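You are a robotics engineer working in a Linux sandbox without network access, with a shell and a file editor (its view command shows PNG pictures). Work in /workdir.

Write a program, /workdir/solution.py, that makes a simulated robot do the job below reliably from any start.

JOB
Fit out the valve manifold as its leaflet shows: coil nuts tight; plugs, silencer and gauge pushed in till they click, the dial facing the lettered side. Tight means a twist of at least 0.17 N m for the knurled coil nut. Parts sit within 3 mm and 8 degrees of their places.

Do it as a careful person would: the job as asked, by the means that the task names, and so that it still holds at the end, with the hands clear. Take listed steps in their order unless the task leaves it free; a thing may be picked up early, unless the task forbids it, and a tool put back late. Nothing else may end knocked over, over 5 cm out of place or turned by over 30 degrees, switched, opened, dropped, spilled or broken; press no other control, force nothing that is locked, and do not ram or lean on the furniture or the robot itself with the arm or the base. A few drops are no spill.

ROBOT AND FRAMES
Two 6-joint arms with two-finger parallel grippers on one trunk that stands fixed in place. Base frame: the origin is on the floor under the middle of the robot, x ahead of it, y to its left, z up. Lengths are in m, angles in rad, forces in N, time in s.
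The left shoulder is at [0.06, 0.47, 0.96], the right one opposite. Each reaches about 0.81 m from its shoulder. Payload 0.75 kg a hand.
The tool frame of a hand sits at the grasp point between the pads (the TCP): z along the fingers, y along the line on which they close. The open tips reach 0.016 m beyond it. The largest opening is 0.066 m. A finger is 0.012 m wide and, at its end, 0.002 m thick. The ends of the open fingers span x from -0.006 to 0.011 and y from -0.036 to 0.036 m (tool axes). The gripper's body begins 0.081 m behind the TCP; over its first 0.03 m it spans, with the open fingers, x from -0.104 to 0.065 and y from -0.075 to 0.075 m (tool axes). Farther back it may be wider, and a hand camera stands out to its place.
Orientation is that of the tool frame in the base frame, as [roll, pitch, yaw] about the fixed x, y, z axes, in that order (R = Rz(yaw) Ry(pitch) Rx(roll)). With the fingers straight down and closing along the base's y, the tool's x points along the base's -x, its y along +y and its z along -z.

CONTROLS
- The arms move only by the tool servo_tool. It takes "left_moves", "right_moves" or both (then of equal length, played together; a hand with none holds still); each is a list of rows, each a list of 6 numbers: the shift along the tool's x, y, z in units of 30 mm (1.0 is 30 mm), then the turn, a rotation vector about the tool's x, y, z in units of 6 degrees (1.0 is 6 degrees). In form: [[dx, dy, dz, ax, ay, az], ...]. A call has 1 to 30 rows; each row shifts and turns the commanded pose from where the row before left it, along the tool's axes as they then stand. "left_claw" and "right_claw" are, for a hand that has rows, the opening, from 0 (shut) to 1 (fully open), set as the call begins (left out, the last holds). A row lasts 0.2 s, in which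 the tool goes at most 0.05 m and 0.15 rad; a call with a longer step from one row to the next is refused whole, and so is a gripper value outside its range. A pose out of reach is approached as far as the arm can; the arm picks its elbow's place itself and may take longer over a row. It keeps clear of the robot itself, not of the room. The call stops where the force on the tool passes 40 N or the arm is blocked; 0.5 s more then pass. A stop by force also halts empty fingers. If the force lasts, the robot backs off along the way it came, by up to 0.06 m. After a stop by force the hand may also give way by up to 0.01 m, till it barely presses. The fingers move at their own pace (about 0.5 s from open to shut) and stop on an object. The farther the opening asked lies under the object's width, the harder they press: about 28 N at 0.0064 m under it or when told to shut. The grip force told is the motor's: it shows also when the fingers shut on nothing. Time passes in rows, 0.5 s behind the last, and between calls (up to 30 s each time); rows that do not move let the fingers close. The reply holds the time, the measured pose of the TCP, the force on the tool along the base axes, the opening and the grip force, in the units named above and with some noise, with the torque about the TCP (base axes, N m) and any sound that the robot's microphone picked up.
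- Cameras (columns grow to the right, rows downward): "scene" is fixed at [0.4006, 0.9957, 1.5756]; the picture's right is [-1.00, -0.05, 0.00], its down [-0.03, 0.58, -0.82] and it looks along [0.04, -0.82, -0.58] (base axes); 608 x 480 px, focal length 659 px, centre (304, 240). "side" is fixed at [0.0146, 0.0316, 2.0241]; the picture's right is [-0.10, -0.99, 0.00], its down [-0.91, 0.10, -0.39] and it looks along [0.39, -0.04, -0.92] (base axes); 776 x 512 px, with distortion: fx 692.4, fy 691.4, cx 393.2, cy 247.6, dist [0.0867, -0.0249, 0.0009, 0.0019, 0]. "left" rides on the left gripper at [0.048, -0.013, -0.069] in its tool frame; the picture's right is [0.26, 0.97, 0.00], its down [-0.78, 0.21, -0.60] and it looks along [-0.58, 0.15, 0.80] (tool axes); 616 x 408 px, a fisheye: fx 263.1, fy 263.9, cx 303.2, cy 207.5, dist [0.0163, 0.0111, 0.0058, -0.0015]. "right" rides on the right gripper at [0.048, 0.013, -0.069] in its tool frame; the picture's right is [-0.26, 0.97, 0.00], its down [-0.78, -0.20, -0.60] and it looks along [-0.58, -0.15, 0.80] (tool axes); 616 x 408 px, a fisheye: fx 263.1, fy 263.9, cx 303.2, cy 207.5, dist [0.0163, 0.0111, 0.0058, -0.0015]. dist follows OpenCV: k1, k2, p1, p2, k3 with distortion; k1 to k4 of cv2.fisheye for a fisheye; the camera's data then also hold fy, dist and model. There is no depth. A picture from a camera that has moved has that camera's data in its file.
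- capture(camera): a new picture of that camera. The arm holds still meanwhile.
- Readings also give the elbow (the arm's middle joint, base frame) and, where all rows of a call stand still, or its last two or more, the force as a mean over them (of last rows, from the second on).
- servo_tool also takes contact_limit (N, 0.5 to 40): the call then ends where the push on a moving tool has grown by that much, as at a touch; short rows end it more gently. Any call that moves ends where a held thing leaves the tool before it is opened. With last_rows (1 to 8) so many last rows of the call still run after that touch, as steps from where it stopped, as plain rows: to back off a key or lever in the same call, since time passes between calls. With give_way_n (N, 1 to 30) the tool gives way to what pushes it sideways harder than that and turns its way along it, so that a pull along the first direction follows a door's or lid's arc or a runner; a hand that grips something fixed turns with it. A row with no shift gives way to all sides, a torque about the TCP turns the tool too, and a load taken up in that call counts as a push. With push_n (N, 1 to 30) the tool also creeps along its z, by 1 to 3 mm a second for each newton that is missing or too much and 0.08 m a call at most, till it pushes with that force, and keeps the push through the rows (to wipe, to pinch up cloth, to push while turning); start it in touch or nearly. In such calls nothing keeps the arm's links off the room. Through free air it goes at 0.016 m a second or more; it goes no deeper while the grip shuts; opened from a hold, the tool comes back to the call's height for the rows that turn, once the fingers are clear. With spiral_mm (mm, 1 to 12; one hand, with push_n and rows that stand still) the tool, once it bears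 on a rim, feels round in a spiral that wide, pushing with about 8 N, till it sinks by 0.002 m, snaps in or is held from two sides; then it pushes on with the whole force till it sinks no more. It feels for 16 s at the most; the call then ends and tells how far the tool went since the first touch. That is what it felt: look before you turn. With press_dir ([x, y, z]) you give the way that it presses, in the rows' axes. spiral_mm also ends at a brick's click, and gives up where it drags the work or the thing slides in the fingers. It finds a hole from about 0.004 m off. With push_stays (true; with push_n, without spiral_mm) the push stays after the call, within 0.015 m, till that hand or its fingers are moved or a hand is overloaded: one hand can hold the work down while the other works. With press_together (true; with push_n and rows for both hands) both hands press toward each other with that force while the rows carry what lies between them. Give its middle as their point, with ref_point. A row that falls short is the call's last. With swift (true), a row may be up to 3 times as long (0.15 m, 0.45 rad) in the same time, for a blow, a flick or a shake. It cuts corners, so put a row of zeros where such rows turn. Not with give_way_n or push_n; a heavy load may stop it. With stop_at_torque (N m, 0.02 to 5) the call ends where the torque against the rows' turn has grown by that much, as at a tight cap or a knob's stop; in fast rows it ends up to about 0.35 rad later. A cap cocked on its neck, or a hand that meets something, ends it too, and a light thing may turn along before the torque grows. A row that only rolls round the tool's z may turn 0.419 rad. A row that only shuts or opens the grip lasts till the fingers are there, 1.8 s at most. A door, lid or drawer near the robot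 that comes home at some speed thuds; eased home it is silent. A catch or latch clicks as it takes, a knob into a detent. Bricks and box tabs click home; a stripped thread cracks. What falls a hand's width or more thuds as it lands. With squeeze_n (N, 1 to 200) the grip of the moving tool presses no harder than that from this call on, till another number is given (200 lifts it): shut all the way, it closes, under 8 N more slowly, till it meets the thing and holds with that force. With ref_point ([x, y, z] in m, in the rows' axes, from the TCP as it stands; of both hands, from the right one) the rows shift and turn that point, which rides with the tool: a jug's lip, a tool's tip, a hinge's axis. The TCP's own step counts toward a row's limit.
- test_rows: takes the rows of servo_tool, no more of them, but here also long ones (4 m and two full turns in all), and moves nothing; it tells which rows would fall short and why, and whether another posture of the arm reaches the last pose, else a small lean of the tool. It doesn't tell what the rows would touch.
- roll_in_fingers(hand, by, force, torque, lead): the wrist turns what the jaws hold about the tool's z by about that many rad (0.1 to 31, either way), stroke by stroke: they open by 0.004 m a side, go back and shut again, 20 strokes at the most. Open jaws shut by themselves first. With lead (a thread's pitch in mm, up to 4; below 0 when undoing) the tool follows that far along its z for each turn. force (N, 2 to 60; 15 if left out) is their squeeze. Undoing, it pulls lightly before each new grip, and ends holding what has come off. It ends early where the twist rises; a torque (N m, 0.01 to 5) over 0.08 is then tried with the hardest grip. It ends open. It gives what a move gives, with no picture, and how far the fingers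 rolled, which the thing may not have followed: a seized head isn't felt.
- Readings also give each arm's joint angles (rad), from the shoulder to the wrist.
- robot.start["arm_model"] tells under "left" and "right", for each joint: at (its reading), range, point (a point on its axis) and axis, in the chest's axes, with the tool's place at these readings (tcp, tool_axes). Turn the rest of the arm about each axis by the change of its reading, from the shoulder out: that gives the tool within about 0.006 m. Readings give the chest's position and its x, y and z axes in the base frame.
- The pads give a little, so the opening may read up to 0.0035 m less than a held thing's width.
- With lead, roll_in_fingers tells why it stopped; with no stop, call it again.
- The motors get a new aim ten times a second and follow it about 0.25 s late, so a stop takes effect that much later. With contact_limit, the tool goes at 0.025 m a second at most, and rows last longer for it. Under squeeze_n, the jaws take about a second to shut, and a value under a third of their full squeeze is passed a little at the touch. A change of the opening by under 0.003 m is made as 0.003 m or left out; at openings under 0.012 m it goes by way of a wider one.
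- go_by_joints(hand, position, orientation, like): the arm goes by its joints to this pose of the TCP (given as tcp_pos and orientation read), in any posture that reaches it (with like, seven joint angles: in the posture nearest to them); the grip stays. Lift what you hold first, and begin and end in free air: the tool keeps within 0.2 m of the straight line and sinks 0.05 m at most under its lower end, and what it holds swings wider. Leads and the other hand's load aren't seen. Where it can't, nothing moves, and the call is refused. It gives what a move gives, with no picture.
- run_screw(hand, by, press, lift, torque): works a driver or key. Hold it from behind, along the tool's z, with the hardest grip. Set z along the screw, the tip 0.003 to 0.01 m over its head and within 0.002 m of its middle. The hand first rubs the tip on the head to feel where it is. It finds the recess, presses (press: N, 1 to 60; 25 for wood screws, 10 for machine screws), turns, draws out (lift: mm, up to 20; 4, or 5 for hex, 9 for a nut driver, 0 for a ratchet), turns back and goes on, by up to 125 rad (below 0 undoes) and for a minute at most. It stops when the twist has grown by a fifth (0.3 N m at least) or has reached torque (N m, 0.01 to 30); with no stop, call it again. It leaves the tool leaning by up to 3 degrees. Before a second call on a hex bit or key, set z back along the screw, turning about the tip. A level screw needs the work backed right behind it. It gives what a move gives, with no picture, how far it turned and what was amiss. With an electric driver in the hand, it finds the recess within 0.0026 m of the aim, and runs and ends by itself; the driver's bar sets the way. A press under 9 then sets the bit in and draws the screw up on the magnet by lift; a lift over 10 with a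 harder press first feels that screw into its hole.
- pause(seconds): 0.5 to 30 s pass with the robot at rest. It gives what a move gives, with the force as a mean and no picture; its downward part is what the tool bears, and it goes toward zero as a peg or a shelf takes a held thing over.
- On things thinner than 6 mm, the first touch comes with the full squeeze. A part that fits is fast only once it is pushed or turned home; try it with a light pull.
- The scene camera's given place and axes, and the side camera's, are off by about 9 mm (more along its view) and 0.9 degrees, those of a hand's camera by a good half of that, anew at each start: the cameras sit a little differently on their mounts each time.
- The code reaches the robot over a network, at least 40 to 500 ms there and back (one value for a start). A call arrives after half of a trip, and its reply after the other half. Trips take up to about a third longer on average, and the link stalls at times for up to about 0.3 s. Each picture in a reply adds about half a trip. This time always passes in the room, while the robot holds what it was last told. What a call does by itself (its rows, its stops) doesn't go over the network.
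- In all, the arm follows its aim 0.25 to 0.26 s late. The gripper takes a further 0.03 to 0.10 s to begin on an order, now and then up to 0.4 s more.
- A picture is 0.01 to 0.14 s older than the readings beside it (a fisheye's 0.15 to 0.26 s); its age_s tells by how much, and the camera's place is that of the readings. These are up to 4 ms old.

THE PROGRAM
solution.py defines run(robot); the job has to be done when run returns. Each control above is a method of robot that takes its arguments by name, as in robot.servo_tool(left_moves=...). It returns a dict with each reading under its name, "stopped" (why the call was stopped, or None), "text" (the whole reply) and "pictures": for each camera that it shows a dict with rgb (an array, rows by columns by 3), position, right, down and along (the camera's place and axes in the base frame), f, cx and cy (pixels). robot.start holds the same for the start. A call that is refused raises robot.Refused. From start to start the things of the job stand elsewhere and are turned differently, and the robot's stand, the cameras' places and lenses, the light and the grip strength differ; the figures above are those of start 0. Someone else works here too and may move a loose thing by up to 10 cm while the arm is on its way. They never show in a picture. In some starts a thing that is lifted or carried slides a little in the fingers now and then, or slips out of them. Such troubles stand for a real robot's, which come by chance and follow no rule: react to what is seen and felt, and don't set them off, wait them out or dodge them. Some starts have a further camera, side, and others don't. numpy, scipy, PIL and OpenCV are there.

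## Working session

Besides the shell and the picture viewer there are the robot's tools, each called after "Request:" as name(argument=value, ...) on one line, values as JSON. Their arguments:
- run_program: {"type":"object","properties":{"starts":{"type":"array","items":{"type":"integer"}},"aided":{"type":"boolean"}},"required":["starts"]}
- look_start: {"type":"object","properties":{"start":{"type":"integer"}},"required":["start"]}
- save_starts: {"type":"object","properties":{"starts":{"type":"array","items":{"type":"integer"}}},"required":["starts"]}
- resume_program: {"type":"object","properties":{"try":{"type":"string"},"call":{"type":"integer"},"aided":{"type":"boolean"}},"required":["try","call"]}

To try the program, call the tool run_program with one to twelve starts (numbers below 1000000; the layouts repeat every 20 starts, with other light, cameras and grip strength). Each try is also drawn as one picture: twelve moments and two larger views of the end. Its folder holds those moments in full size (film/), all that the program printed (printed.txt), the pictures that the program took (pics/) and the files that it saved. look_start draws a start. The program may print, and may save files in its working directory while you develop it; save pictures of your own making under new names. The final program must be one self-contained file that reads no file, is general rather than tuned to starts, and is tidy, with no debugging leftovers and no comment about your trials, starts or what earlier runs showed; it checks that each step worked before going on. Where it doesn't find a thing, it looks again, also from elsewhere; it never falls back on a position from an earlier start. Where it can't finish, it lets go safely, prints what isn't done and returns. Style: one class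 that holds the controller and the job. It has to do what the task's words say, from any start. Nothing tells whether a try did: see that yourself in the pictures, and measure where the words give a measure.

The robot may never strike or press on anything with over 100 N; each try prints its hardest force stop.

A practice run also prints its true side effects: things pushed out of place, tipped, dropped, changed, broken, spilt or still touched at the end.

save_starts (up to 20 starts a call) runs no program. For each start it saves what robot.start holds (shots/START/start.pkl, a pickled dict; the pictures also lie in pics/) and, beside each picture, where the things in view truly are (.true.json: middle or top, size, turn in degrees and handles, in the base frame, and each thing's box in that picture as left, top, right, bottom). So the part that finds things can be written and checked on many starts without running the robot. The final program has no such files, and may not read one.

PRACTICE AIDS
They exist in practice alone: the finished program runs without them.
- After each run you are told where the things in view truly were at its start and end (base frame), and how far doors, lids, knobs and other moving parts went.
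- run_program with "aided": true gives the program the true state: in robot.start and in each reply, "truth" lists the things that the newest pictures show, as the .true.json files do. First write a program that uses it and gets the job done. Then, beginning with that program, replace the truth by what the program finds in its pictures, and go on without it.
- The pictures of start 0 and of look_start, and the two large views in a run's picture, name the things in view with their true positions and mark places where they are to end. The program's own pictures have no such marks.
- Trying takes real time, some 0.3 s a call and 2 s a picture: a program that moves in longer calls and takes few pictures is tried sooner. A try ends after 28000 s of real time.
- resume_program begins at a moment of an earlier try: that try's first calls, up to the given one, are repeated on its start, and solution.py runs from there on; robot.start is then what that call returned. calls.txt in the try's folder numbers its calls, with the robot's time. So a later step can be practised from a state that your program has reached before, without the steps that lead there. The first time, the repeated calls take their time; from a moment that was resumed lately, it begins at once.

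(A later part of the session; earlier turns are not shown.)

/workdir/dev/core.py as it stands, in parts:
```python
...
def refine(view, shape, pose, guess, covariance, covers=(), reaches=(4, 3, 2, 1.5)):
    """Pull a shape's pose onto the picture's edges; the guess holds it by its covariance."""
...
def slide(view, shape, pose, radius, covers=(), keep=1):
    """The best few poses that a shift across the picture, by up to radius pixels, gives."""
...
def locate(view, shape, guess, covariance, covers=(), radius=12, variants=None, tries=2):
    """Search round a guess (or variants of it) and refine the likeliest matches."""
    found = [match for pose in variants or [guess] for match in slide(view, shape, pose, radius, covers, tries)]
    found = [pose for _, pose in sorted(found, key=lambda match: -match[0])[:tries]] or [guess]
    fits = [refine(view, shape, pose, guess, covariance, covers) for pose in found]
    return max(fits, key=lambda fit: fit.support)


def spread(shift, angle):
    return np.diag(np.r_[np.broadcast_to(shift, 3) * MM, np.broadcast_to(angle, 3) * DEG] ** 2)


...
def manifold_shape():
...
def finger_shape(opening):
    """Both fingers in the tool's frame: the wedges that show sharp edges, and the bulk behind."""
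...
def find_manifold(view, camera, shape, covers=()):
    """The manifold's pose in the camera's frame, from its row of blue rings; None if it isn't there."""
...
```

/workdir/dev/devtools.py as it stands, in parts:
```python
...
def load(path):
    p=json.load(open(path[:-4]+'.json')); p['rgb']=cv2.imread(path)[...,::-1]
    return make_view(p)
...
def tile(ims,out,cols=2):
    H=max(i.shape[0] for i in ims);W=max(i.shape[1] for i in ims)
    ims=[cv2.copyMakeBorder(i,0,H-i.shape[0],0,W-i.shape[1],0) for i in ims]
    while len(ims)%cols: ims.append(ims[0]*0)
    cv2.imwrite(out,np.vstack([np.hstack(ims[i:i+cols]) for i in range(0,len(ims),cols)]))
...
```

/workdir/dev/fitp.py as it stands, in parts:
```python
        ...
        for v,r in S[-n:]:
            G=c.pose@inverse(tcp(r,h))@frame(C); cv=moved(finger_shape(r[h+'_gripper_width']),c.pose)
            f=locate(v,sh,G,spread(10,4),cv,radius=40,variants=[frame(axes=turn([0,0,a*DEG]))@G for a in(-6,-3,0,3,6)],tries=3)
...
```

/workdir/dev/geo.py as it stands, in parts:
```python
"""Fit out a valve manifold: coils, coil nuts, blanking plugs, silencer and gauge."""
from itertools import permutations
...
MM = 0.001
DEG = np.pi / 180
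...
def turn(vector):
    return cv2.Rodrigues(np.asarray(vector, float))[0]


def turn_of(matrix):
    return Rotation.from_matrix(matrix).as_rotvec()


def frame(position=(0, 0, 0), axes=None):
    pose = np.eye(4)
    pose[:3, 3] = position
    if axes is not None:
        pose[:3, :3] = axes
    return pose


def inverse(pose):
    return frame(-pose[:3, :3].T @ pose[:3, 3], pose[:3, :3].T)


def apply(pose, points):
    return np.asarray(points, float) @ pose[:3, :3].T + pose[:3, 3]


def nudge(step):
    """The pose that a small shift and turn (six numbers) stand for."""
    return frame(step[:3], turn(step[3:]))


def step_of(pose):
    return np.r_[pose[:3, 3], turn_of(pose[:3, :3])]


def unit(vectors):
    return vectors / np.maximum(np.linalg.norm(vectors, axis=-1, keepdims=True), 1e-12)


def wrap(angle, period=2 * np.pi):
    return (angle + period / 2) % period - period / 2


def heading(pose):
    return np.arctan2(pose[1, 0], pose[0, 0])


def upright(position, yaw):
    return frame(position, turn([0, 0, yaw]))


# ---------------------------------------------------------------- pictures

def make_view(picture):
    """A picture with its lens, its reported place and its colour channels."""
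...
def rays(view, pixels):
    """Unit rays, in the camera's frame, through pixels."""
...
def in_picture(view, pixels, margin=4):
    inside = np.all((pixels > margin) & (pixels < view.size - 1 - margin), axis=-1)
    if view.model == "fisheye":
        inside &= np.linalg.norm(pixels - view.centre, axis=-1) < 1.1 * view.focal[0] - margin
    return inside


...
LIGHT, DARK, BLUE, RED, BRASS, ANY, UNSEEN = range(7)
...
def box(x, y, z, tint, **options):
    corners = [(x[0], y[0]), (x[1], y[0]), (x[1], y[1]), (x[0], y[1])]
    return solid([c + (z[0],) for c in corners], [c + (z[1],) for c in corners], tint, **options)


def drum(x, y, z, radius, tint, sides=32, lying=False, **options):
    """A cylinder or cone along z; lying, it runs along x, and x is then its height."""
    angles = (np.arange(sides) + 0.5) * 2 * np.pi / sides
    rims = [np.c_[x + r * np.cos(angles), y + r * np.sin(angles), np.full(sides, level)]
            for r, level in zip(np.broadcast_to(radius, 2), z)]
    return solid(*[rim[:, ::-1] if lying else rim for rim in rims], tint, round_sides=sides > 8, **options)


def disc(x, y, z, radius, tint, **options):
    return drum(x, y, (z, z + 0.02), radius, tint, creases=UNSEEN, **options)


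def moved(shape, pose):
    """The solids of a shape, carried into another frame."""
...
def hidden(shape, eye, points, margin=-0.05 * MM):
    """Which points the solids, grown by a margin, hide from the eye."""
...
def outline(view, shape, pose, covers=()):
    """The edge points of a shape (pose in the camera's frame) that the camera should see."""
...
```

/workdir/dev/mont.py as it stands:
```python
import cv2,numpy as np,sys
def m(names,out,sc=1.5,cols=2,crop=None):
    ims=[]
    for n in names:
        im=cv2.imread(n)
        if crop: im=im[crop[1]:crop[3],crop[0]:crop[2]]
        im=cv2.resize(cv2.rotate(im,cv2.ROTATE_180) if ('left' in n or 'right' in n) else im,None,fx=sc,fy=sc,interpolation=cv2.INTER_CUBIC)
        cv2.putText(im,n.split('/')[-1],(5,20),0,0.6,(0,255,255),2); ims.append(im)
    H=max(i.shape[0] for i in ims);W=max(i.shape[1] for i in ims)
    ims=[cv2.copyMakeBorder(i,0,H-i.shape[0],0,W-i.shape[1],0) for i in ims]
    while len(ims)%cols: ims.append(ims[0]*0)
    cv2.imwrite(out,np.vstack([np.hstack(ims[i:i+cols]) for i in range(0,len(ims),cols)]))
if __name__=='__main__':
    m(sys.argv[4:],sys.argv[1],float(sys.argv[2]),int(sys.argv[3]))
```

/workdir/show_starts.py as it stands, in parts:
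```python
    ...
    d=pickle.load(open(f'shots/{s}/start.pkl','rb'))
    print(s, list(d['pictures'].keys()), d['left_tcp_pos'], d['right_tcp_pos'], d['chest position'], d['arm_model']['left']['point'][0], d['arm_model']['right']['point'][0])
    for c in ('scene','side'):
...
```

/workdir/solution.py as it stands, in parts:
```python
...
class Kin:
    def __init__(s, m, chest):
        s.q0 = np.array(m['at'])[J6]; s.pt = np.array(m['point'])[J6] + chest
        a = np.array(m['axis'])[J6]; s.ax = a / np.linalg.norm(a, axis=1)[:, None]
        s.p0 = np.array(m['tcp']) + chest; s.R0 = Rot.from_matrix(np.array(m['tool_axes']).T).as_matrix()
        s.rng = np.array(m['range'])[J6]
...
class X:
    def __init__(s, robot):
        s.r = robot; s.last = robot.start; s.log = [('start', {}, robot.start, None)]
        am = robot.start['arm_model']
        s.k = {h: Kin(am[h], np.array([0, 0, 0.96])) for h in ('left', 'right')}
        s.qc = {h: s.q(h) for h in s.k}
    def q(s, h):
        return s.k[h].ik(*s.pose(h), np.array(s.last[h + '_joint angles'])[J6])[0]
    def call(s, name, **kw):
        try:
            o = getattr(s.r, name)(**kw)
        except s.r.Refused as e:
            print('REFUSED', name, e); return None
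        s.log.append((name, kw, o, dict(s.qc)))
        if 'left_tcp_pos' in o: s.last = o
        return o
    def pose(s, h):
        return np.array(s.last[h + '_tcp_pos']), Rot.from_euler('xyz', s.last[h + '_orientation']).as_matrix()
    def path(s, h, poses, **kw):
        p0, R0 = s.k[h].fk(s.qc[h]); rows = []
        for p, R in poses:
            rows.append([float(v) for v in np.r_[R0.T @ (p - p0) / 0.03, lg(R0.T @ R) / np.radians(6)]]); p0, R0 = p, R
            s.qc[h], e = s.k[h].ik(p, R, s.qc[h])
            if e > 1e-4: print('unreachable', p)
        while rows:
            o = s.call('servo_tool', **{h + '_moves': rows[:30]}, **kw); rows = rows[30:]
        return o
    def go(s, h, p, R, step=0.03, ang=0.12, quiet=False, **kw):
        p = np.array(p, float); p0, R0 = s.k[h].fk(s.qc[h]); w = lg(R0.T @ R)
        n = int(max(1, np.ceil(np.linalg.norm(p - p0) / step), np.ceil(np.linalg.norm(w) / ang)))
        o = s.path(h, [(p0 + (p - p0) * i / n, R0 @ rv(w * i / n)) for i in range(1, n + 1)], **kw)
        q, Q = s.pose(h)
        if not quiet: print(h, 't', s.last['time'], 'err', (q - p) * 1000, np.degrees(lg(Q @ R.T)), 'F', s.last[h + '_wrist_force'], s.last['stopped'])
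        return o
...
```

```bash
cd /workdir/dev; cat >> vis.py <<'E'


def coil_shape():
    return [box((-15.75, 15.75), (-14.75, 14.75), (0, 36.05), DARK, creases=UNSEEN),
            box((15.75, 29.3), (-11.45, 11.45), (6.2, 30.1), BRASS, creases=UNSEEN),
            box((-15.8, -15.75), (-10.2, 10.2), (12.5, 25), LIGHT, creases=UNSEEN),
            disc(0, 0, 36.05, 6.83, DARK, sides=20)]


def turned_shape(tint, *tiers):
    """A round part, from tiers of (heights, radii)."""
    return [drum(0, 0, heights, radii, tint, creases=UNSEEN, spacing=1.5) for heights, radii in tiers]


def nut_shape():
    return (turned_shape(BRASS, ((0, 2.9), 8), ((2.9, 12.3), 12), ((12.3, 13.3), (12, 11.3)))
            + [disc(0, 0, 13.3, 4.3, DARK, sides=20)])


def plug_shape():
    return turned_shape(RED, ((0.15, 3.15), 7.8), ((3.15, 17.6), 6.4), ((17.6, 19.9), 7.86))


def silencer_shape():
    return turned_shape(BRASS, ((0, 5.8), 9.28), ((5.8, 28.65), 8.37), ((28.65, 35.6), (8.37, 5.97)))


def gauge_shape():
    return [box((-5.7, 5.7), (-5.7, 5.7), (0.1, 11), BRASS, creases=UNSEEN),
            drum(29.5, 0, (-11.1, 10.4), 19.87, DARK, sides=48, lying=True, creases=UNSEEN),
            drum(29.5, 0, (-11.15, -11.1), 18.2, LIGHT, sides=48, lying=True, creases=UNSEEN)]


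def part_kind(name, shape, tint, round_body, **sizes):
    """Sizes: its height and half width, how high its foot waits above the mat, how far its pin
    stands out below the foot, and how high the fingertips take it and how wide it is there."""
    return Record(name=name, shape=shape, tint=tint, round=round_body, **{k: v * MM for k, v in sizes.items()})


COIL = part_kind("coil", coil_shape(), DARK, False, height=36, radius=16, waits=0, pin=0, tips=16, width=30)
NUT = part_kind("coil nut", nut_shape(), BRASS, True, height=13.3, radius=12, waits=0, pin=0, tips=4, width=24)
PLUG = part_kind("plug", plug_shape(), RED, True, height=20, radius=7, waits=19.7, pin=11, tips=4.5, width=13)
SILENCER = part_kind("silencer", silencer_shape(), BRASS, True, height=35.6, radius=8.5, waits=19.7, pin=11,
                     tips=8, width=17)
GAUGE = part_kind("gauge", gauge_shape(), DARK, False, height=49.4, radius=17, waits=19.7, pin=11, tips=22, width=40)
E
cat >> det.py <<'E'


def tint_mask(view, tint):
    """How much each pixel looks like the tint, from 0 to 1."""
    red, green, blue = cv2.split(cv2.GaussianBlur(view.rgb, (0, 0), 1.0) + 4)
    if tint == RED:
        share = (1 - np.maximum(green, blue) / red - 0.25) / 0.2
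    elif tint == BRASS:
        share = np.minimum((1 - blue / green - 0.1) / 0.15, (red / green - 0.88) / 0.1)
        share = np.minimum(share, (green / red - 0.5) / 0.1)
    else:
        surround = cv2.medianBlur(np.clip(view.grey, 0, 255).astype(np.uint8), 151) + 4.0
        share = (0.7 - (view.grey + 4) / surround) / 0.2
    return np.clip(share, 0, 1)


def likely_spots(view, kind, level, covers, count=8):
    """Where, with its foot at that level, patches of the part's colour and size would put it."""
    pixels = np.stack(np.meshgrid(np.arange(0, view.size[0], 2), np.arange(0, view.size[1], 2)), -1)
    sights = rays(view, pixels)
    middle = level + max(kind.height - kind.radius, kind.height / 2)
    reach = (view.pose[2, 3] - middle) / np.maximum(-sights @ view.pose[2, :3], 1e-3)
    radius = view.focal[0] * kind.radius / np.maximum(reach, 0.03)
    mask = tint_mask(view, kind.tint)

    def ring(share):
        spots = [(pixels + share * radius[..., None] * [np.cos(a), np.sin(a)]).astype(np.float32)
                 for a in np.arange(12) * np.pi / 6]
        return np.mean([cv2.remap(mask, spot, None, cv2.INTER_LINEAR) for spot in spots], 0)

    scores = cv2.GaussianBlur((ring(0.5) + 2 * ring(0.85)) / 3 - 0.7 * ring(1.7), (0, 0), 1.5)
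    scores[(reach > 2.0) | (radius < 4) | ~in_picture(view, pixels)] = 0
    rows, columns = np.nonzero((scores >= cv2.dilate(scores, np.ones((9, 9), np.uint8))) & (scores > 0.15))
    order = np.argsort(-scores[rows, columns])
    points = (sights * reach[..., None])[rows, columns][order]
    points = points[~hidden(covers, np.zeros(3), points, 1.0 * MM)]
    return [np.r_[point[:2], level] for point in apply(view.pose, points)]


def fit_part(view, kind, guess, covariance, covers, yaws=(0,), radius=12):
    """Fit a part near a guess, both in the room's frame, trying it at those turns."""
    variants = [inverse(view.pose) @ guess @ upright((0, 0, 0), yaw) for yaw in yaws]
    found = [match for pose in variants for match in slide(view, kind.shape, pose, radius, covers)]
    fits = [refine(view, kind.shape, pose, pose, covariance, covers)
            for _, pose in sorted(found, key=lambda match: -match[0])[:3]]
    if not fits:
        return Record(pose=guess, support=0.0, count=0)
    best = max(fits, key=lambda fit: fit.support * min(fit.count, 60))
    best.pose = view.pose @ best.pose
    return best
E
cat > kin.py <<'E'


# ---------------------------------------------------------------- the arms

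JOINTS = [0, 1, 3, 4, 5, 6]  # the third listed joint never turns
DOWN = np.diag([-1.0, 1.0, -1.0])
TIP = 16.6 * MM  # from the TCP to the fingertips
STRAIGHT_ELBOW = 0.21


def forward(arm, joints):
    """The tool's pose at these joint angles, and its motion for each joint."""
    pose, points, axes = np.eye(4), [], []
    for point, axis, angle in zip(arm.points, arm.axes, joints - arm.zero):
        points.append(apply(pose, point))
        axes.append(pose[:3, :3] @ axis)
        rotation = turn(axis * angle)
        pose = pose @ frame(point - rotation @ point, rotation)
    pose = pose @ arm.tool
    return pose, np.hstack([np.cross(axes, pose[:3, 3] - points), axes]).T


def solve(arm, goal, joints):
    """Joint angles near the given ones that reach the goal; None if there are none."""
    joints = np.array(joints, float)
    for _ in range(40):
        pose, rates = forward(arm, joints)
        miss = np.r_[goal[:3, 3] - pose[:3, 3], turn_of(goal[:3, :3] @ pose[:3, :3].T)]
        if np.abs(miss).max() < 1e-6:
            return joints
        step = np.linalg.solve(rates.T @ rates + 1e-6 * np.eye(6), rates.T @ miss)
        joints += step / max(1, np.abs(step[:5]).max() / 0.4)
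        joints[2] = max(joints[2], STRAIGHT_ELBOW)
    return None


def play(arm, joints):
    """How far the command runs ahead of each joint when that turns backward and forward."""
    reach = np.linalg.norm((forward(arm, joints)[0][:3, 3] - arm.points[0])[:2])
    return MM * np.array([[-2.5, -63 * reach, -6, -4.5, -6, -4.5], [2.5, 15 * reach, 9, 2.5, 1, 4.5]])


def hand_axes(yaw, lean=0.0):
    """Fingers down with the camera looking along yaw, then leant so that they point that way."""
    return turn([0, 0, yaw]) @ turn([0, -lean, 0]) @ DOWN
E
cat > ctl.py <<'E'


class Trouble(Exception):
    """A step did not go as it should."""


class ManifoldFitter:
    """Drives the two arms by what their cameras see, and fits out the manifold."""

    def __init__(self, robot):
        self.robot = robot
        self.arms = [self.make_arm(name, index) for index, name in enumerate(("left", "right"))]
        self.body = manifold_shape()
        self.fitted = []
        # What is estimated: six joint offsets for each arm, then the manifold's x, y, z and yaw.
        self.state = np.zeros(16)
        self.doubt = np.diag(np.r_[np.tile([0.015, 0.015, 0.02, 0.05, 0.05, 0.07], 2), 0.1, 0.1, 0.1, 0.5] ** 2)

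    # ------------------------------------------------------------ readings

    def make_arm(self, name, index):
        start = self.robot.start
        model, chest = start["arm_model"][name], frame(start["chest position"], np.array(start["chest axes"]).T)
        arm = Record(
            name=name, offsets=slice(6 * index, 6 * index + 6), zero=np.array(model["at"])[JOINTS],
            limits=np.array(model["range"])[JOINTS].T, points=apply(chest, model["point"])[JOINTS],
            axes=unit(np.array(model["axis"])[JOINTS] @ chest[:3, :3].T),
            tool=chest @ frame(model["tcp"], Rotation.from_matrix(np.array(model["tool_axes"]).T).as_matrix()),
            slack=np.zeros(6), held=None)
        self.read(arm, start)
        arm.parked = forward(arm, arm.joints)[0]
        # The tool's pose in the frame of its camera.
        arm.mount = inverse(make_view(start["pictures"][name]).pose) @ arm.parked
        arm.mount_doubt = spread((4, 4, 6), 0.4)
        return arm

    def read(self, arm, reply):
        axes = Rotation.from_euler("xyz", reply[arm.name + "_orientation"]).as_matrix()
        joints = np.array(reply[arm.name + "_joint angles"])[JOINTS]
        exact = solve(arm, frame(reply[arm.name + "_tcp_pos"], axes), joints)
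        arm.joints = joints if exact is None else exact
        arm.opening = reply[arm.name + "_gripper_width"]
        arm.force = np.array(reply[arm.name + "_wrist_force"])

    def pose(self, arm):
        """Where the tool truly is, as far as the joint offsets are known."""
        return forward(arm, arm.joints + self.state[arm.offsets])[0]

    def manifold(self):
        return upright(self.state[12:15], self.state[15])

    # ------------------------------------------------------------ motion

    def order(self, arm, control, **arguments):
        """Make one call that may move the arm, and keep track of where its command now lies."""
        before, aim = arm.joints, arguments.pop("aim", arm.joints + arm.slack)
        reply = getattr(self.robot, control)(**arguments)
        self.read(arm, reply)
        low, high = play(arm, arm.joints)
        arm.slack = np.clip(aim - arm.joints, low, high)
        self.note_call(arm, control, arguments, aim, reply)
        return reply

    def joints_for(self, arm, goal, margin=0.06):
        """The joint readings that put the tool at the goal; None if it is out of easy reach."""
        seed = np.array([np.arctan2(*(goal[:3, 3] - arm.points[0])[1::-1]), 0.6, 1.1, 0, 1.3, 0])
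        seed[0] += arm.zero[0] - np.arctan2(*(arm.tool[:3, 3] - arm.points[0])[1::-1])
        seed[5] = turn_of(forward(arm, seed)[0][:3, :3].T @ goal[:3, :3])[2]
        joints = solve(arm, goal, seed)
        if joints is None:
            return None
        joints -= self.state[arm.offsets]
        joints[5] = wrap(joints[5])
        inside = np.all((joints > arm.limits[0] + margin) & (joints < arm.limits[1] - margin))
        return joints if inside and joints[2] > STRAIGHT_ELBOW + margin else None

    def path(self, arm, goals, stride):
        """Joint readings along straight lines through the goals."""
        offsets, path = self.state[arm.offsets], [arm.joints]
        for goal in goals:
            first, last = path[-1], self.joints_for(arm, goal, margin=0.02)
            if last is None:
                raise Trouble("a place is out of the %s arm's reach" % arm.name)
            origin = forward(arm, first + offsets)[0][:3, 3]
            count = int(max(np.linalg.norm(goal[:3, 3] - origin) / stride, np.abs(last - first).max() / 0.12)) + 1
            for share in np.arange(1, count + 1) / count:
                seed = first + share * (last - first) + offsets
                between = frame(origin + share * (goal[:3, 3] - origin), forward(arm, seed)[0][:3, :3])
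                joints = solve(arm, between, seed)
                path.append((seed if joints is None else joints) - offsets)
        return path[1:]

    def move(self, arm, *goals, stride=0.025, rest=0, **options):
        """Go through the goals, with each joint's command led by its play. Returns the last reply."""
        joints, slack = arm.joints, arm.slack
        commanded, rows, aims = forward(arm, joints + slack)[0], [], []
        for following in self.path(arm, goals, stride):
            low, high = play(arm, following)
            change = following - joints
            slack = np.where(change > 1e-3, high, np.where(change < -1e-3, low, np.clip(slack, low, high)))
            joints = np.where(np.abs(change) > 1e-3, following, joints)
            aim = following + slack
            aim[2] = max(aim[2], STRAIGHT_ELBOW)
            step = step_of(inverse(commanded) @ forward(arm, aim)[0])
            count = int(max(np.linalg.norm(step[:3]) / 0.045, np.linalg.norm(step[3:]) / 0.14)) + 1
            for share in np.arange(1, count + 1) / count:
                part = inverse(nudge(step * (share - 1 / count))) @ nudge(step * share)
                rows.append((step_of(part) / np.repeat([30 * MM, 6 * DEG], 3)).tolist())
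                aims.append(aim)
            commanded = commanded @ nudge(step)
        rows += [[0.0] * 6] * rest
        aims += [aims[-1]] * rest
        for first in range(0, len(rows), 30):
            reply = self.order(arm, "servo_tool", aim=aims[first:first + 30][-1],
                               **{arm.name + "_moves": rows[first:first + 30]}, **options)
            if reply["stopped"]:
                break
        return reply

    def go(self, arm, *goals, **options):
        """A move through free air."""
        reply = self.move(arm, *goals, **options)
        if reply["stopped"]:
            raise Trouble("the %s arm was stopped: %s" % (arm.name, reply["stopped"]))

    def settle(self, arm, goal, tolerance=0.5 * MM, tries=4):
        """Go to the goal, and again until the readings agree with it."""
        for _ in range(tries):
            miss = step_of(inverse(goal) @ self.pose(arm))
            self.note("settle", miss[:3] / MM, miss[3:] / DEG)
            if max(np.linalg.norm(miss[:2]), abs(miss[2]) / 3, 0.04 * np.linalg.norm(miss[3:])) < tolerance:
                return
            self.go(arm, goal, rest=1)

    def grip(self, arm, opening, rows=4, **options):
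        claw = float(np.clip(opening / 0.066, 0, 1))
        return self.order(arm, "servo_tool", **{arm.name + "_moves": [[0.0] * 6] * rows, arm.name + "_claw": claw},
                          **options)

    def travel(self, arm, goal, height):
        """Rise to that height above the mat, cross over and come down to the goal."""
        level, here = self.state[14] + height, self.pose(arm)
        corners = [frame(np.r_[pose[:2, 3], level], pose[:3, :3]) for pose in (here, goal) if pose[2, 3] < level]
        self.go(arm, *corners, goal, rest=1)

    # ------------------------------------------------------------ seeing

    def look(self, arm):
        """A picture from the hand, with the camera's true pose and what the hand hides."""
        view = make_view(self.robot.capture(camera=arm.name)["pictures"][arm.name])
        self.place_view(arm, view)
        return view

    def place_view(self, arm, view):
        view.pose = self.pose(arm) @ inverse(arm.mount)
        view.covers = moved(finger_shape(arm.opening), arm.mount)

    def learn_mount(self, arm, view):
        """Find where the camera sits on the hand, from the outline of the fingers."""
        variants = [frame((0, 0, depth * MM)) @ arm.mount for depth in range(-16, 17, 4)]
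        fit = locate(view, finger_shape(arm.opening), arm.mount, arm.mount_doubt, radius=30, variants=variants, tries=3)
        self.note("mount", fit.support, step_of(inverse(arm.mount) @ fit.pose) * 1000)
        if fit.support > 0.6:
            arm.mount, arm.mount_doubt = fit.pose, fit.covariance + spread(0.3, 0.02)
            self.place_view(arm, view)
        return fit.support > 0.6

    def things(self, arm, view):
        """The solids, in the camera's frame, of the held part and the fitted ones."""
        solids = [] if arm.held is None else moved(arm.held.kind.shape, arm.mount @ arm.held.pose)
        for kind, seat in self.fitted:
            solids += moved(kind.shape, inverse(view.pose) @ self.manifold() @ seat)
        return solids

    def see_manifold(self, arm, view):
        """The manifold's pose as this picture shows it, or None. It also improves the estimates."""
        covers = view.covers + self.things(arm, view)
        guess = inverse(view.pose) @ self.manifold()
        fit = locate(view, self.body, guess, spread(8, 2), covers, radius=16)
        fit = refine(view, self.body, fit.pose, guess, spread(8, 2), covers, reaches=(3, 2))
        if fit.support < 0.65:
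            found = find_manifold(view, view.pose, self.body, view.covers)
            if found is not None:
                found = refine(view, self.body, found.pose, found.pose, spread(8, 2), covers)
                fit = max(fit, found, key=lambda f: f.support)
        self.note_fit("manifold", view, self.body, fit.pose, covers, fit)
        if fit.support < 0.55 or fit.count < 100:
            return None
        self.absorb(arm, arm.mount, fit)
        self.place_view(arm, view)
        return view.pose @ fit.pose

    def absorb(self, arm, mount, fit):
        """A Kalman step on the joint offsets and the manifold's place, from one sight of it."""
        sight, prior = inverse(mount) @ fit.pose, self.state.copy()

        def miss(state):
            tool = forward(arm, arm.joints + state[arm.offsets])[0]
            return step_of(inverse(upright(state[12:15], state[15])) @ tool @ sight)

        lever = np.stack([step_of(inverse(sight) @ nudge(1e-6 * e) @ sight) for e in np.eye(6)], 1) / 1e-6
        noise = 4 * fit.covariance + lever @ spread(1.0, 0.25) @ lever.T
        loose = np.diag(np.r_[np.zeros(12), 0.05, 0.05, 0, 0.3] ** 2)
        for doubt in (self.doubt, self.doubt + loose):
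            state = prior
            for _ in range(3):
                rates = np.stack([miss(state + 1e-6 * e) - miss(state) for e in np.eye(16)], 1) / 1e-6
                surprise = rates @ (state - prior) - miss(state)
                weight = np.linalg.inv(rates @ doubt @ rates.T + noise)
                gain = doubt @ rates.T @ weight
                state = prior + gain @ surprise
            self.note("absorb", surprise @ weight @ surprise, state[arm.offsets] * 1000, state[12:] * 1000)
            if surprise @ weight @ surprise < 25:
                self.state, self.doubt = state, doubt - gain @ rates @ doubt
                return
E
cat > dbg.py <<'E'

    # DEBUG
    def note(self, *a):
        print(*[np.round(x, 2) if isinstance(x, (np.ndarray, float)) else x for x in a])

    def note_call(self, arm, control, arguments, aim, reply):
        self.calls = getattr(self, 'calls', 0) + 1
        extra = {k: v for k, v in arguments.items() if not k.endswith('_moves')}
        self.note(' [%.1f]' % reply['time'], arm.name[0], control[:5], len(arguments.get(arm.name + '_moves', [])), extra or '', 'p', np.round(self.pose(arm)[:3, 3] * 1000, 1),
                  'sl', np.round((aim - arm.joints) * 1000).astype(int), 'F', np.round(arm.force).astype(int), 'w %.1f' % (arm.opening * 1000), reply['stopped'] or '',
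                  *[l for l in reply['text'].split('\n') if l.split(':')[0] not in reply and l.strip()])

    def note_fit(self, name, view, shape, pose, covers, fit):
        self.nfit = getattr(self, 'nfit', 0) + 1
        W = view.pose @ pose
        self.note('fit%03d' % self.nfit, name, 'sup', fit.support, fit.count, W[:3, 3] * 1000, turn_of(W[:3, :3]) / DEG)
        s = outline(view, shape, pose, covers)
        im = cv2.resize(np.clip(view.rgb[..., ::-1] * 1.3, 0, 255).astype(np.uint8), None, fx=2, fy=2, interpolation=cv2.INTER_CUBIC)
        for p in s.pixels:
            cv2.circle(im, (int((2 * p[0] + .5) * 16), int((2 * p[1] + .5) * 16)), 14, (0, 255, 0), -1, cv2.LINE_AA, 4)
        cv2.imwrite('fit%03d.jpg' % self.nfit, cv2.rotate(im, cv2.ROTATE_180) if view.model == 'fisheye' else im)
E
cat > rec.py <<'E'


import pickle, traceback, time
np.set_printoptions(suppress=True, linewidth=200)
class Rec:
    def __init__(s, r):
        s.r = r; s.start = r.start; s.Refused = r.Refused; s.log = [('start', {}, r.start)]
    def __getattr__(s, n):
        def f(**kw):
            o = getattr(s.r, n)(**kw); s.log.append((n, kw, o)); return o
        return f
_run = run
def run(robot):
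    r = Rec(robot)
    try: _run(r)
    except Exception: traceback.print_exc(); print(traceback.format_exc())
    pickle.dump(r.log, open('log.pkl', 'wb'))
E
cat > x1.py <<'E'

    def survey(self, arm):
        side = 1 if arm.name == "left" else -1
        centre = self.state[12:15].copy()
        toward = np.arctan2(*(centre - arm.points[0])[1::-1])
        for back, lateral, height, yaw, lean in ((0.13, 0, 0.2, 0, 10), (0.15, 0.06, 0.15, -35, 5), (0.06, -0.05, 0.17, 30, 25), (0.07, 0, 0.15, 0, 25)):
            p = centre + turn([0, 0, toward]) @ [-back, lateral * side, height]
            self.go(arm, frame(p, hand_axes(toward + side * yaw * DEG, lean * DEG)), rest=1)
            view = self.look(arm)
            self.learn_mount(arm, view)
            self.see_manifold(arm, view)

    def park(self, arm):
        side = 1 if arm.name == "left" else -1
        self.travel(arm, frame([0.36, side * 0.40, 1.0], DOWN), 0.16)

    def work(self):
        left, right = self.arms
        for name in ("scene", "side"):
            if name in self.robot.start["pictures"]:
                view = make_view(self.robot.start["pictures"][name])
                fit = find_manifold(view, view.pose, self.body)
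                if fit is not None:
                    W = view.pose @ fit.pose
                    self.state[12:] = np.r_[W[:3, 3], heading(W)]
                    break
        self.note(self.state)
        for arm in self.arms:
            self.park(arm)
            self.survey(arm)
            if arm is left: self.park(arm)
        arm = right
        M = self.manifold()
        axes = hand_axes(48 * DEG, 35 * DEG)
        tips = apply(M, [0.022, 0, 0.050])
        G = frame(tips - axes[:, 2] * 0.008, axes)
        self.grip(arm, 0.034)
        H = G @ frame([0, 0, -0.05])
        self.travel(arm, H, 0.14)
        self.settle(arm, H)
        view = self.look(arm); M2 = self.see_manifold(arm, view)
        G = M2 @ inverse(M) @ G
        self.go(arm, G @ frame([0, 0, -0.012]), stride=0.01)
        self.settle(arm, G)
        self.look(arm)
        self.grip(arm, 0, rows=6)
        view = self.look(arm); M = self.see_manifold(arm, view)
        G = self.pose(arm)
        for d in ([-0.01, 0, 0], [-0.03, 0, 0], [-0.08, 0, 0], [-0.135, 0, 0], [-0.135, 0.06, 0], [-0.135, 0.12, 0]):
            self.move(arm, frame(d) @ G, stride=0.008)
            self.state[12:14] = apply(self.pose(arm) @ inverse(G), M[:3, 3])[:2]
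            view = self.look(arm); self.see_manifold(arm, view)
        self.grip(arm, 0.034)
        self.go(arm, self.pose(arm) @ frame([0, 0, -0.06]))
        view = self.look(arm); self.see_manifold(arm, view)
        self.park(arm)


def run(robot):
    ManifoldFitter(robot).work()
E
cat > mk.sh <<'E'
cd /workdir/dev; cat geo.py vis.py det.py kin.py > core.py
if [ -n "$1" ]; then cat core.py ctl.py dbg.py "$@" rec.py > ../solution.py; fi
E
sh mk.sh x1.py; python3 - <<'E'
import sys,pickle; sys.path.insert(0,'/workdir')
import solution as S, numpy as np
d=pickle.load(open('/workdir/shots/0/start.pkl','rb')); print(d.keys()); print(d['text'][:300])
class R: start=d
f=S.ManifoldFitter(R)
for a in f.arms:
    print(a.joints, f.joints_for(a,f.pose(a)), f.joints_for(a,S.frame([.45,0.1*np.sign(a.points[0,1]),.85],S.hand_axes(1.0,.3))), a.mount)
E
```

```text
dict_keys(['stopped', 'text', 'time', 'left_tcp_pos', 'left_orientation', 'left_wrist_force', 'left_wrist_torque', 'left_gripper_width', 'left_gripper_force', 'left_joint angles', 'left_elbow', 'right_tcp_pos', 'right_orientation', 'right_wrist_force', 'right_wrist_torque', 'right_gripper_width', 'right_gripper_force', 'right_joint angles', 'right_elbow', 'chest position', 'chest axes', 'pictures', 'arm_model'])
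time: 0.0
left_tcp_pos: [0.3231, 0.7221, 1.0598]
left_orientation: [-3.115, -0.028, 3.142]
left_wrist_force: [-0.4, -0.1, -1.0]
left_wrist_torque: [-0.01, -0.03, 0.01]
left_gripper_width: 0.0659
left_gripper_force: 0.2
left_joint angles: [-0.764, 0.04, 0.0, 1.524, 0.0, 1.616, -0.763]
left_elbow: [0.
[-0.76376449  0.04236248  1.52185392 -0.00070663  1.61672601 -0.76375622] [-0.76376456  0.04236233  1.52185392 -0.00070646  1.61672626 -0.76375637] None [[ 0.2564265   0.96656373 -0.00007366  0.00014007]
 [-0.77469466  0.20547863 -0.598019   -0.00166899]
 [-0.57800834  0.15340498  0.80148192  0.08493771]
 [ 0.          0.          0.          1.        ]]
[-0.73237986  0.04223808  1.53875659 -0.00082955  1.59850437 -0.73133255] [-0.73237986  0.04223803  1.53875669 -0.00082955  1.59850431 -0.73133255] [ 0.72985853  0.57940095  1.46866574  0.10915864  0.8075883  -0.33509611] [[-0.25596552  0.96668487  0.00141806 -0.0000768 ]
 [-0.77549198 -0.2044639  -0.59733299 -0.00265479]
 [-0.57714282 -0.15399634  0.80199208  0.08593495]
 [ 0.          0.          0.          1.        ]]
```

```bash
cd /workdir; python3 - <<'E'
import sys,pickle; sys.path.insert(0,'/workdir')
import solution as S, numpy as np
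from solution import *
d=pickle.load(open('/workdir/shots/0/start.pkl','rb'))
class R: start=d
f=S.ManifoldFitter(R); arm=f.arms[0]; print(arm.zero,arm.limits,arm.axes,arm.tool)
goal=S.frame([.45,0.1,.85],S.hand_axes(1.0,.3))
seed = np.array([np.arctan2(*(goal[:3, 3] - arm.points[0])[1::-1]), 0.6, 1.1, 0, 1.3, 0])
seed[0] += arm.zero[0] - np.arctan2(*(arm.tool[:3, 3] - arm.points[0])[1::-1])
seed[5] = turn_of(forward(arm, seed)[0][:3, :3].T @ goal[:3, :3])[2]
print(seed,forward(arm,seed)[0],solve(arm,goal,seed))
E
```

```text
[-0.76376  0.04102  1.52315 -0.0007   1.61548 -0.76358] [[-3.05433 -1.81514  0.03491 -3.05433 -1.8326  -3.05433]
 [ 3.05433  1.22173  3.10669  3.05433  2.19911  3.05433]] [[ 0.          0.         -1.        ]
 [-0.69159037  0.72228994  0.        ]
 [-0.69159037  0.72228994  0.        ]
 [-0.72227373 -0.69157485 -0.00669976]
 [-0.6915902   0.72228977  0.00069999]
 [ 0.02779953  0.02569957  0.9992831 ]] [[-0.99963356 -0.00129803 -0.02703831  0.323     ]
 [-0.0006026   0.9996692  -0.02571256  0.722     ]
 [ 0.02706274 -0.02568684 -0.99930365  1.0599    ]
 [ 0.          0.          0.          1.        ]]
[-2.28689063  0.6         1.1         0.          1.3         1.25739863] [[ 0.91762322  0.38631335 -0.09343242 -0.297231  ]
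 [ 0.39498884 -0.9125099   0.1063461   0.88052639]
 [-0.04417509 -0.13449041 -0.98992974  0.9378028 ]
 [ 0.          0.          0.          1.        ]] [-2.27762369 -2.01922332  0.99940385  2.79007675  2.18085044  1.66898413]
```

```bash
cd /workdir/dev; python3 - <<'E'
s=open('ctl.py').read()
old=s[s.index("        seed = np.array([np.arctan2"):s.index("        seed[5] = turn_of")]
s=s.replace(old,'''        swing = bearing(arm, goal[:3, 3]) - bearing(arm, arm.tool[:3, 3])
        seed = np.array([arm.zero[0] + arm.axes[0, 2] * swing, 0.6, 1.1, 0, 1.3, 0])
''')
open('ctl.py','w').write(s)
s=open('kin.py').read()
s=s.replace('''def play(''','''def bearing(arm, point):
    """The direction from the shoulder to a point, seen from above."""
    return np.arctan2(point[1] - arm.points[0, 1], point[0] - arm.points[0, 0])


def play(''')
open('kin.py','w').write(s)
E
sh mk.sh x1.py
```

```text
(no output)
```

Request:
run_program(starts=[2])

```text
start 2: the program ran to its end; ended at 88 s after 50 calls; force stops 0; side effects: none; picture: runs/007_start2/film.png
truly, at the start (base frame, m): solenoid coil middle [0.572, 0.267, 0.766], turned -20.0 degrees; solenoid coil middle [0.577, 0.193, 0.766], turned -98.0 degrees; solenoid coil middle [0.571, 0.121, 0.766], turned -170.0 degrees; knurled coil nut middle [0.49, 0.26, 0.755], turned -90.0 degrees; knurled coil nut middle [0.49, 0.194, 0.755], turned -90.0 degrees; knurled coil nut middle [0.49, 0.128, 0.755], turned -90.0 degrees; pressure gauge middle [0.59, -0.21, 0.787], turned -90.0 degrees; blanking plug middle [0.52, -0.21, 0.772], turned -90.0 degrees; blanking plug middle [0.52, -0.29, 0.772], turned -90.0 degrees; bronze silencer middle [0.59, -0.29, 0.78], turned -90.0 degrees;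 valve kit board middle [0.52, -0.03, 0.754], turned -90.0 degrees; valve manifold middle [0.55, -0.03, 0.79], turned -90.0 degrees
truly, at the end (base frame, m): solenoid coil middle [0.572, 0.267, 0.766], turned -20.0 degrees; solenoid coil middle [0.577, 0.193, 0.766], turned -98.0 degrees; solenoid coil middle [0.571, 0.121, 0.766], turned -170.0 degrees; knurled coil nut middle [0.49, 0.26, 0.755], turned -90.0 degrees; knurled coil nut middle [0.49, 0.194, 0.755], turned -90.0 degrees; knurled coil nut middle [0.49, 0.128, 0.755], turned -90.0 degrees; pressure gauge middle [0.59, -0.21, 0.787], turned -90.0 degrees; blanking plug middle [0.52, -0.21, 0.772], turned -90.0 degrees; blanking plug middle [0.52, -0.29, 0.772], turned -90.0 degrees; bronze silencer middle [0.59, -0.29, 0.78], turned -90.0 degrees; clamping knob middle [0.697, 0.458, 0.758], turned -90.0 degrees; valve kit board middle [0.52, -0.03, 0.754], turned -90.0 degrees; aluminium billet middle [0.701, 0.54, 0.757], turned 2.0 degrees
 [568.  -32.1 811.8] sl [-3 21 13  2  4 12] F [ 3  5 18] w 33.8 
settle [-7.88  0.22 -5.67] [ 0.09 -0.98 -0.53]
 [56.9] r servo 2  p [567.4 -32.4 811.2] sl [-3 19 18  0 -7 18] F [-9 -6 19] w 33.8 
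settle [-7.08  0.52 -5.53] [-0.06 -0.58 -0.83]
 [58.0] r servo 2  p [568.5 -32.5 811. ] sl [-5 20 14  7 -2  0] F [ 4  6 25] w 33.4 
 [60.5] r servo 6 {'right_claw': 0.0} p [568.5 -32.8 809.5] sl [ -1   9   5  -7   4 -14] F [ 5  6 20] w 12.5 
fit010 manifold sup 0.7 570 [547.32 -31.77 745.04] [-0.06 -0.12 -0.49]
absorb 0.91 [  0.06   1.12   1.87  -7.21  24.38 -61.98] [547.04 -31.31 746.07  -5.93]
 [62.3] r servo 2  p [565.6 -34.9 810. ] sl [ 11 -55  29   1  -4  -5] F [28 22  2] w 12.9 
fit011 manifold sup 0.69 581 [546.65 -31.47 746.39] [ 0.07 -0.2  -0.42]
absorb 4.38 [ -0.25   5.21   0.2   -7.32  22.44 -61.58] [545.55 -32.83 744.39  -6.67]
 [65.2] r servo 4  p [541.1 -45.3 803.2] sl [ 20 -44   2   6 -28 -21] F [-3 -2  0] w 0.0 stopped in row 4 (right hand): the held thing left the tool; the commanded pose is now the measured one
fit012 manifold sup 0.13 514 [523.9  -45.53 748.  ] [ 0.13 -1.53 -0.88]
 [68.0] r servo 7  p [494.5 -39.1 803.5] sl [ 17 -55  17  -5  -9   9] F [12  8 -1] w 0.0 
fit013 manifold sup 0.09 514 [474.76 -35.36 749.16] [ 0.92 -1.41  0.54]
 [71.0] r servo 8  p [425.  -31.9 800.1] sl [-11 -51   4   8 -10 -15] F [ 8 10 -6] w 0.0 
fit014 manifold sup 0.08 506 [403.8  -31.16 746.63] [-0.55 -0.39  0.1 ]
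 [74.0] r servo 8  p [428.5  26.1 806.6] sl [ -3  12 -26   7  14  -4] F [ -7 -11   2] w 0.0 
fit015 manifold sup 0.87 540 [544.72 -33.78 744.84] [-0.08  0.03 -1.1 ]
absorb 13808.42 [  32.48  126.91   45.84 -111.12 -181.73   82.18] [431.77  27.36 672.26 -67.27]
absorb 9.21 [ -0.19   5.31  -0.16  -7.32  22.53 -61.38] [544.72 -33.6  744.5  -19.08]
 [77.8] r servo 8  p [432.2  91.  809.1] sl [ -1  -5  21  -7 -15   3] F [ -9 -15   2] w 0.0 
fit016 manifold sup 0.11 563 [413.63  90.72 743.3 ] [ 0.08 -0.05 -2.51]
 [80.0] r servo 4 {'right_claw': 0.5151515151515151} p [432.3  91.8 809. ] sl [-2 -8 15 -5 -9  3] F [-2 -3  3] w 33.8 
 [81.4] r servo 3  p [407.9  66.9 855.5] sl [ -1 -47  15  -1  -9   3] F [ 9 15 -2] w 33.8 
fit017 manifold sup 0.86 803 [544.88 -33.23 744.39] [-0.32 -0.07 -1.29]
absorb 14611.33 [ -0.77  44.23 -65.94  12.01  45.64 -66.04] [482.22  37.63 741.89 -52.86]
absorb 14.63 [ -0.11   4.81   0.71  -7.43  21.68 -60.63] [544.59 -32.76 744.51 -21.34]
 [87.8] r servo 23  p [ 358.7 -400.   996. ] sl [  6 -21 -19 -13  11  13] F [ 1  0 -7] w 33.8
```

```bash
cd /workdir; head -75 runs/007_start2/printed.txt | cut -c1-220; cd dev; R=../runs/007_start2; python3 mont.py /tmp/m.png 0.75 2 $R/fit009.jpg $R/fit010.jpg $R/fit011.jpg $R/fit012.jpg
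```

```text
[ 0.    0.    0.    0.    0.    0.    0.    0.    0.    0.    0.    0.    0.56 -0.03  0.75  0.  ]
 [3.5] l servo 10  p [359.  399.9 999.9] sl [  2 -16   5  -9  -6   1] F [10 -3  4] w 66.1 
 [7.6] l servo 16  p [469.3  66.7 943.2] sl [ 6  4 -7  3  3  1] F [-13  15  -4] w 66.1 
mount 0.94 [-3.21  3.05  8.45  2.9  -1.1   6.28]
fit001 manifold sup 0.84 979 [554.69 -29.64 751.36] [-2.79  1.9   6.77]
absorb 1.33 [  0.28   0.98   1.67 -52.7   10.3  -19.98] [563.96 -12.99 748.21  97.16]
 [11.1] l servo 8  p [494.4 120.9 894.7] sl [-6  7  7  2 -6 -4] F [ 2 -2  5] w 66.1 
mount 1.0 [-0.01  0.01  0.04  1.02  0.07  0.99]
fit002 manifold sup 0.75 1035 [566.63 -13.48 745.05] [0.62 0.05 5.58]
absorb 1.82 [  0.55   2.22   3.15 -40.24   4.52 -86.4 ] [556.79 -21.65 746.39  32.61]
 [15.8] l servo 14  p [484.5 -20.4 913.9] sl [  1 -13  29   6 -22   8] F [-14  19  -2] w 66.1 
mount 0.94 [-0.   -0.   -0.04  0.43 -0.15  0.43]
fit003 manifold sup 0.87 1111 [555.22 -23.27 747.9 ] [-0.64 -0.05  1.84]
absorb 1.79 [  -0.37    7.22    2.29  -37.64    2.   -105.05] [555.14 -23.16 744.22  15.88]
 [18.9] l servo 7  p [510.7  24.5 889.6] sl [  1 -50  10  -2  -9   3] F [ 16 -17  -1] w 66.1 
mount 0.95 [ 0.02  0.03 -0.04  0.47 -0.07  0.19]
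fit004 manifold sup 0.8 1055 [554.31 -23.29 744.34] [-0.02  0.22  0.9 ]
absorb 0.32 [  -0.62    7.57    0.63  -37.65    2.34 -108.03] [555.21 -23.43 744.69  13.29]
 [24.4] l servo 19  p [358.3 401.4 998.6] sl [ 11  -9  -6 -14  13  15] F [ 6 -2 -1] w 66.1 
 [27.6] r servo 12  p [ 359.2 -400.7  998.9] sl [  5 -17   3  -9  -2   6] F [10  3  3] w 66.1 
 [31.3] r servo 14  p [ 457.7 -110.1  943.6] sl [ -1  10 -14   7   8 -10] F [-11 -11  -3] w 66.1 
mount 0.91 [ 0.71 -1.42 -4.25 -5.73 -3.32 -3.32]
fit005 manifold sup 0.92 1052 [556.66 -26.92 751.33] [ 1.63 -0.39 -3.83]
absorb 1.97 [ -0.91   4.18   1.8   -6.74  16.41 -65.63] [548.56 -30.01 745.07  -1.41]
 [34.2] r servo 7  p [ 483.3 -166.1  895.3] sl [-7  7 12  3 -6 -5] F [1 1 4] w 66.1 
mount 0.97 [ 0.01 -0.02 -0.03 -1.46 -0.75 -0.98]
fit006 manifold sup 0.87 1065 [549.09 -29.61 745.  ] [ 0.37 -0.17 -0.19]
absorb 0.9 [  0.25   3.32   1.75  -8.79  20.58 -62.77] [547.89 -30.77 744.86  -3.32]
 [38.7] r servo 14  p [477.4 -28.1 912.8] sl [  5   6  -4  -6 -13  10] F [ -9 -13  -1] w 66.1 
mount 0.97 [ 0.01 -0.02 -0.06 -0.47 -0.15 -0.44]
fit007 manifold sup 0.89 1113 [548.42 -31.42 744.81] [-0.22 -0.45 -0.27]
absorb 1.57 [ -0.39   0.73   6.19  -6.77  19.27 -61.3 ] [547.27 -31.43 744.69  -5.87]
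 [41.9] r servo 8  p [501.8 -69.3 895.1] sl [ -7 -35   5   7  -3 -12] F [12 12 -2] w 66.1 
mount 0.92 [ 0.    0.   -0.   -0.26 -0.15 -0.19]
fit008 manifold sup 0.88 1028 [547.18 -31.31 745.29] [ 0.06  0.02 -0.44]
absorb 0.36 [ -0.29   1.01   5.27  -6.97  20.14 -61.75] [547.26 -31.37 744.96  -5.79]
 [44.5] r servo 4 {'right_claw': 0.5151515151515151} p [501.5 -69.6 895.4] sl [ -1 -33   2  -2  -2  -1] F [11 11 -2] w 33.8 
 [46.4] r servo 6  p [547.2 -56.1 839.1] sl [ -2   1  16  -2 -11   1] F [0 1 3] w 33.8 
settle [ 1.78 -0.04  2.91] [-0.19  0.33 -0.03]
 [47.6] r servo 2  p [547.4 -57.3 839.4] sl [  1 -46   9  -8  -5   7] F [12  9 -5] w 33.8 
settle [ 2.23 -0.98  2.23] [-0.05  0.22  0.15]
 [48.8] r servo 2  p [547.4 -57.4 841.7] sl [  4 -41   9   1  -7  -1] F [ 6  4 -6] w 33.8 
settle [ 0.92 -1.09  0.24] [0.16 0.18 0.1 ]
 [49.9] r servo 2  p [547.2 -55.7 843.6] sl [  4 -38   6 -10  -1  10] F [13  9 -4] w 33.8 
settle [-1.05  0.2  -0.67] [-0.22 -0.36 -0.16]
 [51.1] r servo 2  p [547.4 -55.4 843.5] sl [  3  11  -9 -15   9  19] F [-6 -5  3] w 33.8 
fit009 manifold sup 0.83 763 [546.75 -31.24 746.25] [ 0.2   0.   -0.36]
absorb 1.62 [ -0.32   3.29   1.15  -7.2   22.55 -63.18] [547.48 -31.08 745.19  -4.61]
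 [53.4] r servo 4  p [560.2 -37.  817. ] sl [ -3  18 -10  -1   5   3] F [-14  -9   6] w 33.8 
settle [ -3.6    2.77 -15.  ] [ 0.04 -0.48 -0.37]
 [54.6] r servo 2  p [567.9 -32.  812.1] sl [-4 22 -3  1  4  6] F [-14 -10  11] w 33.8 
settle [-8.06  0.35 -5.91] [ 0.15 -0.99 -0.3 ]
 [55.7] r servo 2  p [568.  -32.1 811.8] sl [-3 21 13  2  4 12] F [ 3  5 18] w 33.8 
settle [-7.88  0.22 -5.67] [ 0.09 -0.98 -0.53]
 [56.9] r servo 2  p [567.4 -32.4 811.2] sl [-3 19 18  0 -7 18] F [-9 -6 19] w 33.8 
settle [-7.08  0.52 -5.53] [-0.06 -0.58 -0.83]
 [58.0] r servo 2  p [568.5 -32.5 811. ] sl [-5 20 14  7 -2  0] F [ 4  6 25] w 33.4 
 [60.5] r servo 6 {'right_claw': 0.0} p [568.5 -32.8 809.5] sl [ -1   9   5  -7   4 -14] F [ 5  6 20] w 12.5 
fit010 manifold sup 0.7 570 [547.32 -31.77 745.04] [-0.06 -0.12 -0.49]
absorb 0.91 [  0.06   1.12   1.87  -7.21  24.38 -61.98] [547.04 -31.31 746.07  -5.93]
 [62.3] r servo 2  p [565.6 -34.9 810. ] sl [ 11 -55  29   1  -4  -5] F [28 22  2] w 12.9 
fit011 manifold sup 0.69 581 [546.65 -31.47 746.39] [ 0.07 -0.2  -0.42]
absorb 4.38 [ -0.25   5.21   0.2   -7.32  22.44 -61.58] [545.55 -32.83 744.39  -6.67]
 [65.2] r servo 4  p [541.1 -45.3 803.2] sl [ 20 -44   2   6 -28 -21] F [-3 -2  0] w 0.0 stopped in row 4 (right hand): the held thing left the tool; the commanded pose is now the measured one
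fit012 manifold sup 0.13 514 [523.9  -45.53 748.  ] [ 0.13 -1.53 -0.88]
 [68.0] r servo 7  p [494.5 -39.1 803.5] sl [ 17 -55  17  -5  -9   9] F [12  8 -1] w 0.0 
fit013 manifold sup 0.09 514 [474.76 -35.36 749.16] [ 0.92 -1.41  0.54]
 [71.0] r servo 8  p [425.  -31.9 800.1] sl [-11 -51   4   8 -10 -15] F [ 8 10 -6] w 0.0 
fit014 manifold sup 0.08 506 [403.8  -31.16 746.63] [-0.55 -0.39  0.1 ]
 [74.0] r servo 8  p [428.5  26.1 806.6] sl [ -3  12 -26   7  14  -4] F [ -7 -11   2] w 0.0 
fit015 manifold sup 0.87 540 [544.72 -33.78 744.84] [-0.08  0.03 -1.1 ]
absorb 13808.42 [  32.48  126.91   45.84 -111.12 -181.73   82.18] [431.77  27.36 672.26 -67.27]
absorb 9.21 [ -0.19   5.31  -0.16  -7.32  22.53 -61.38] [544.72 -33.6  744.5  -19.08]
 [77.8] r servo 8  p [432.2  91.  809.1] sl [ -1  -5  21  -7 -15   3] F [ -9 -15   2] w 0.0 
fit016 manifold sup 0.11 563 [413.63  90.72 743.3 ] [ 0.08 -0.05 -2.51]
```

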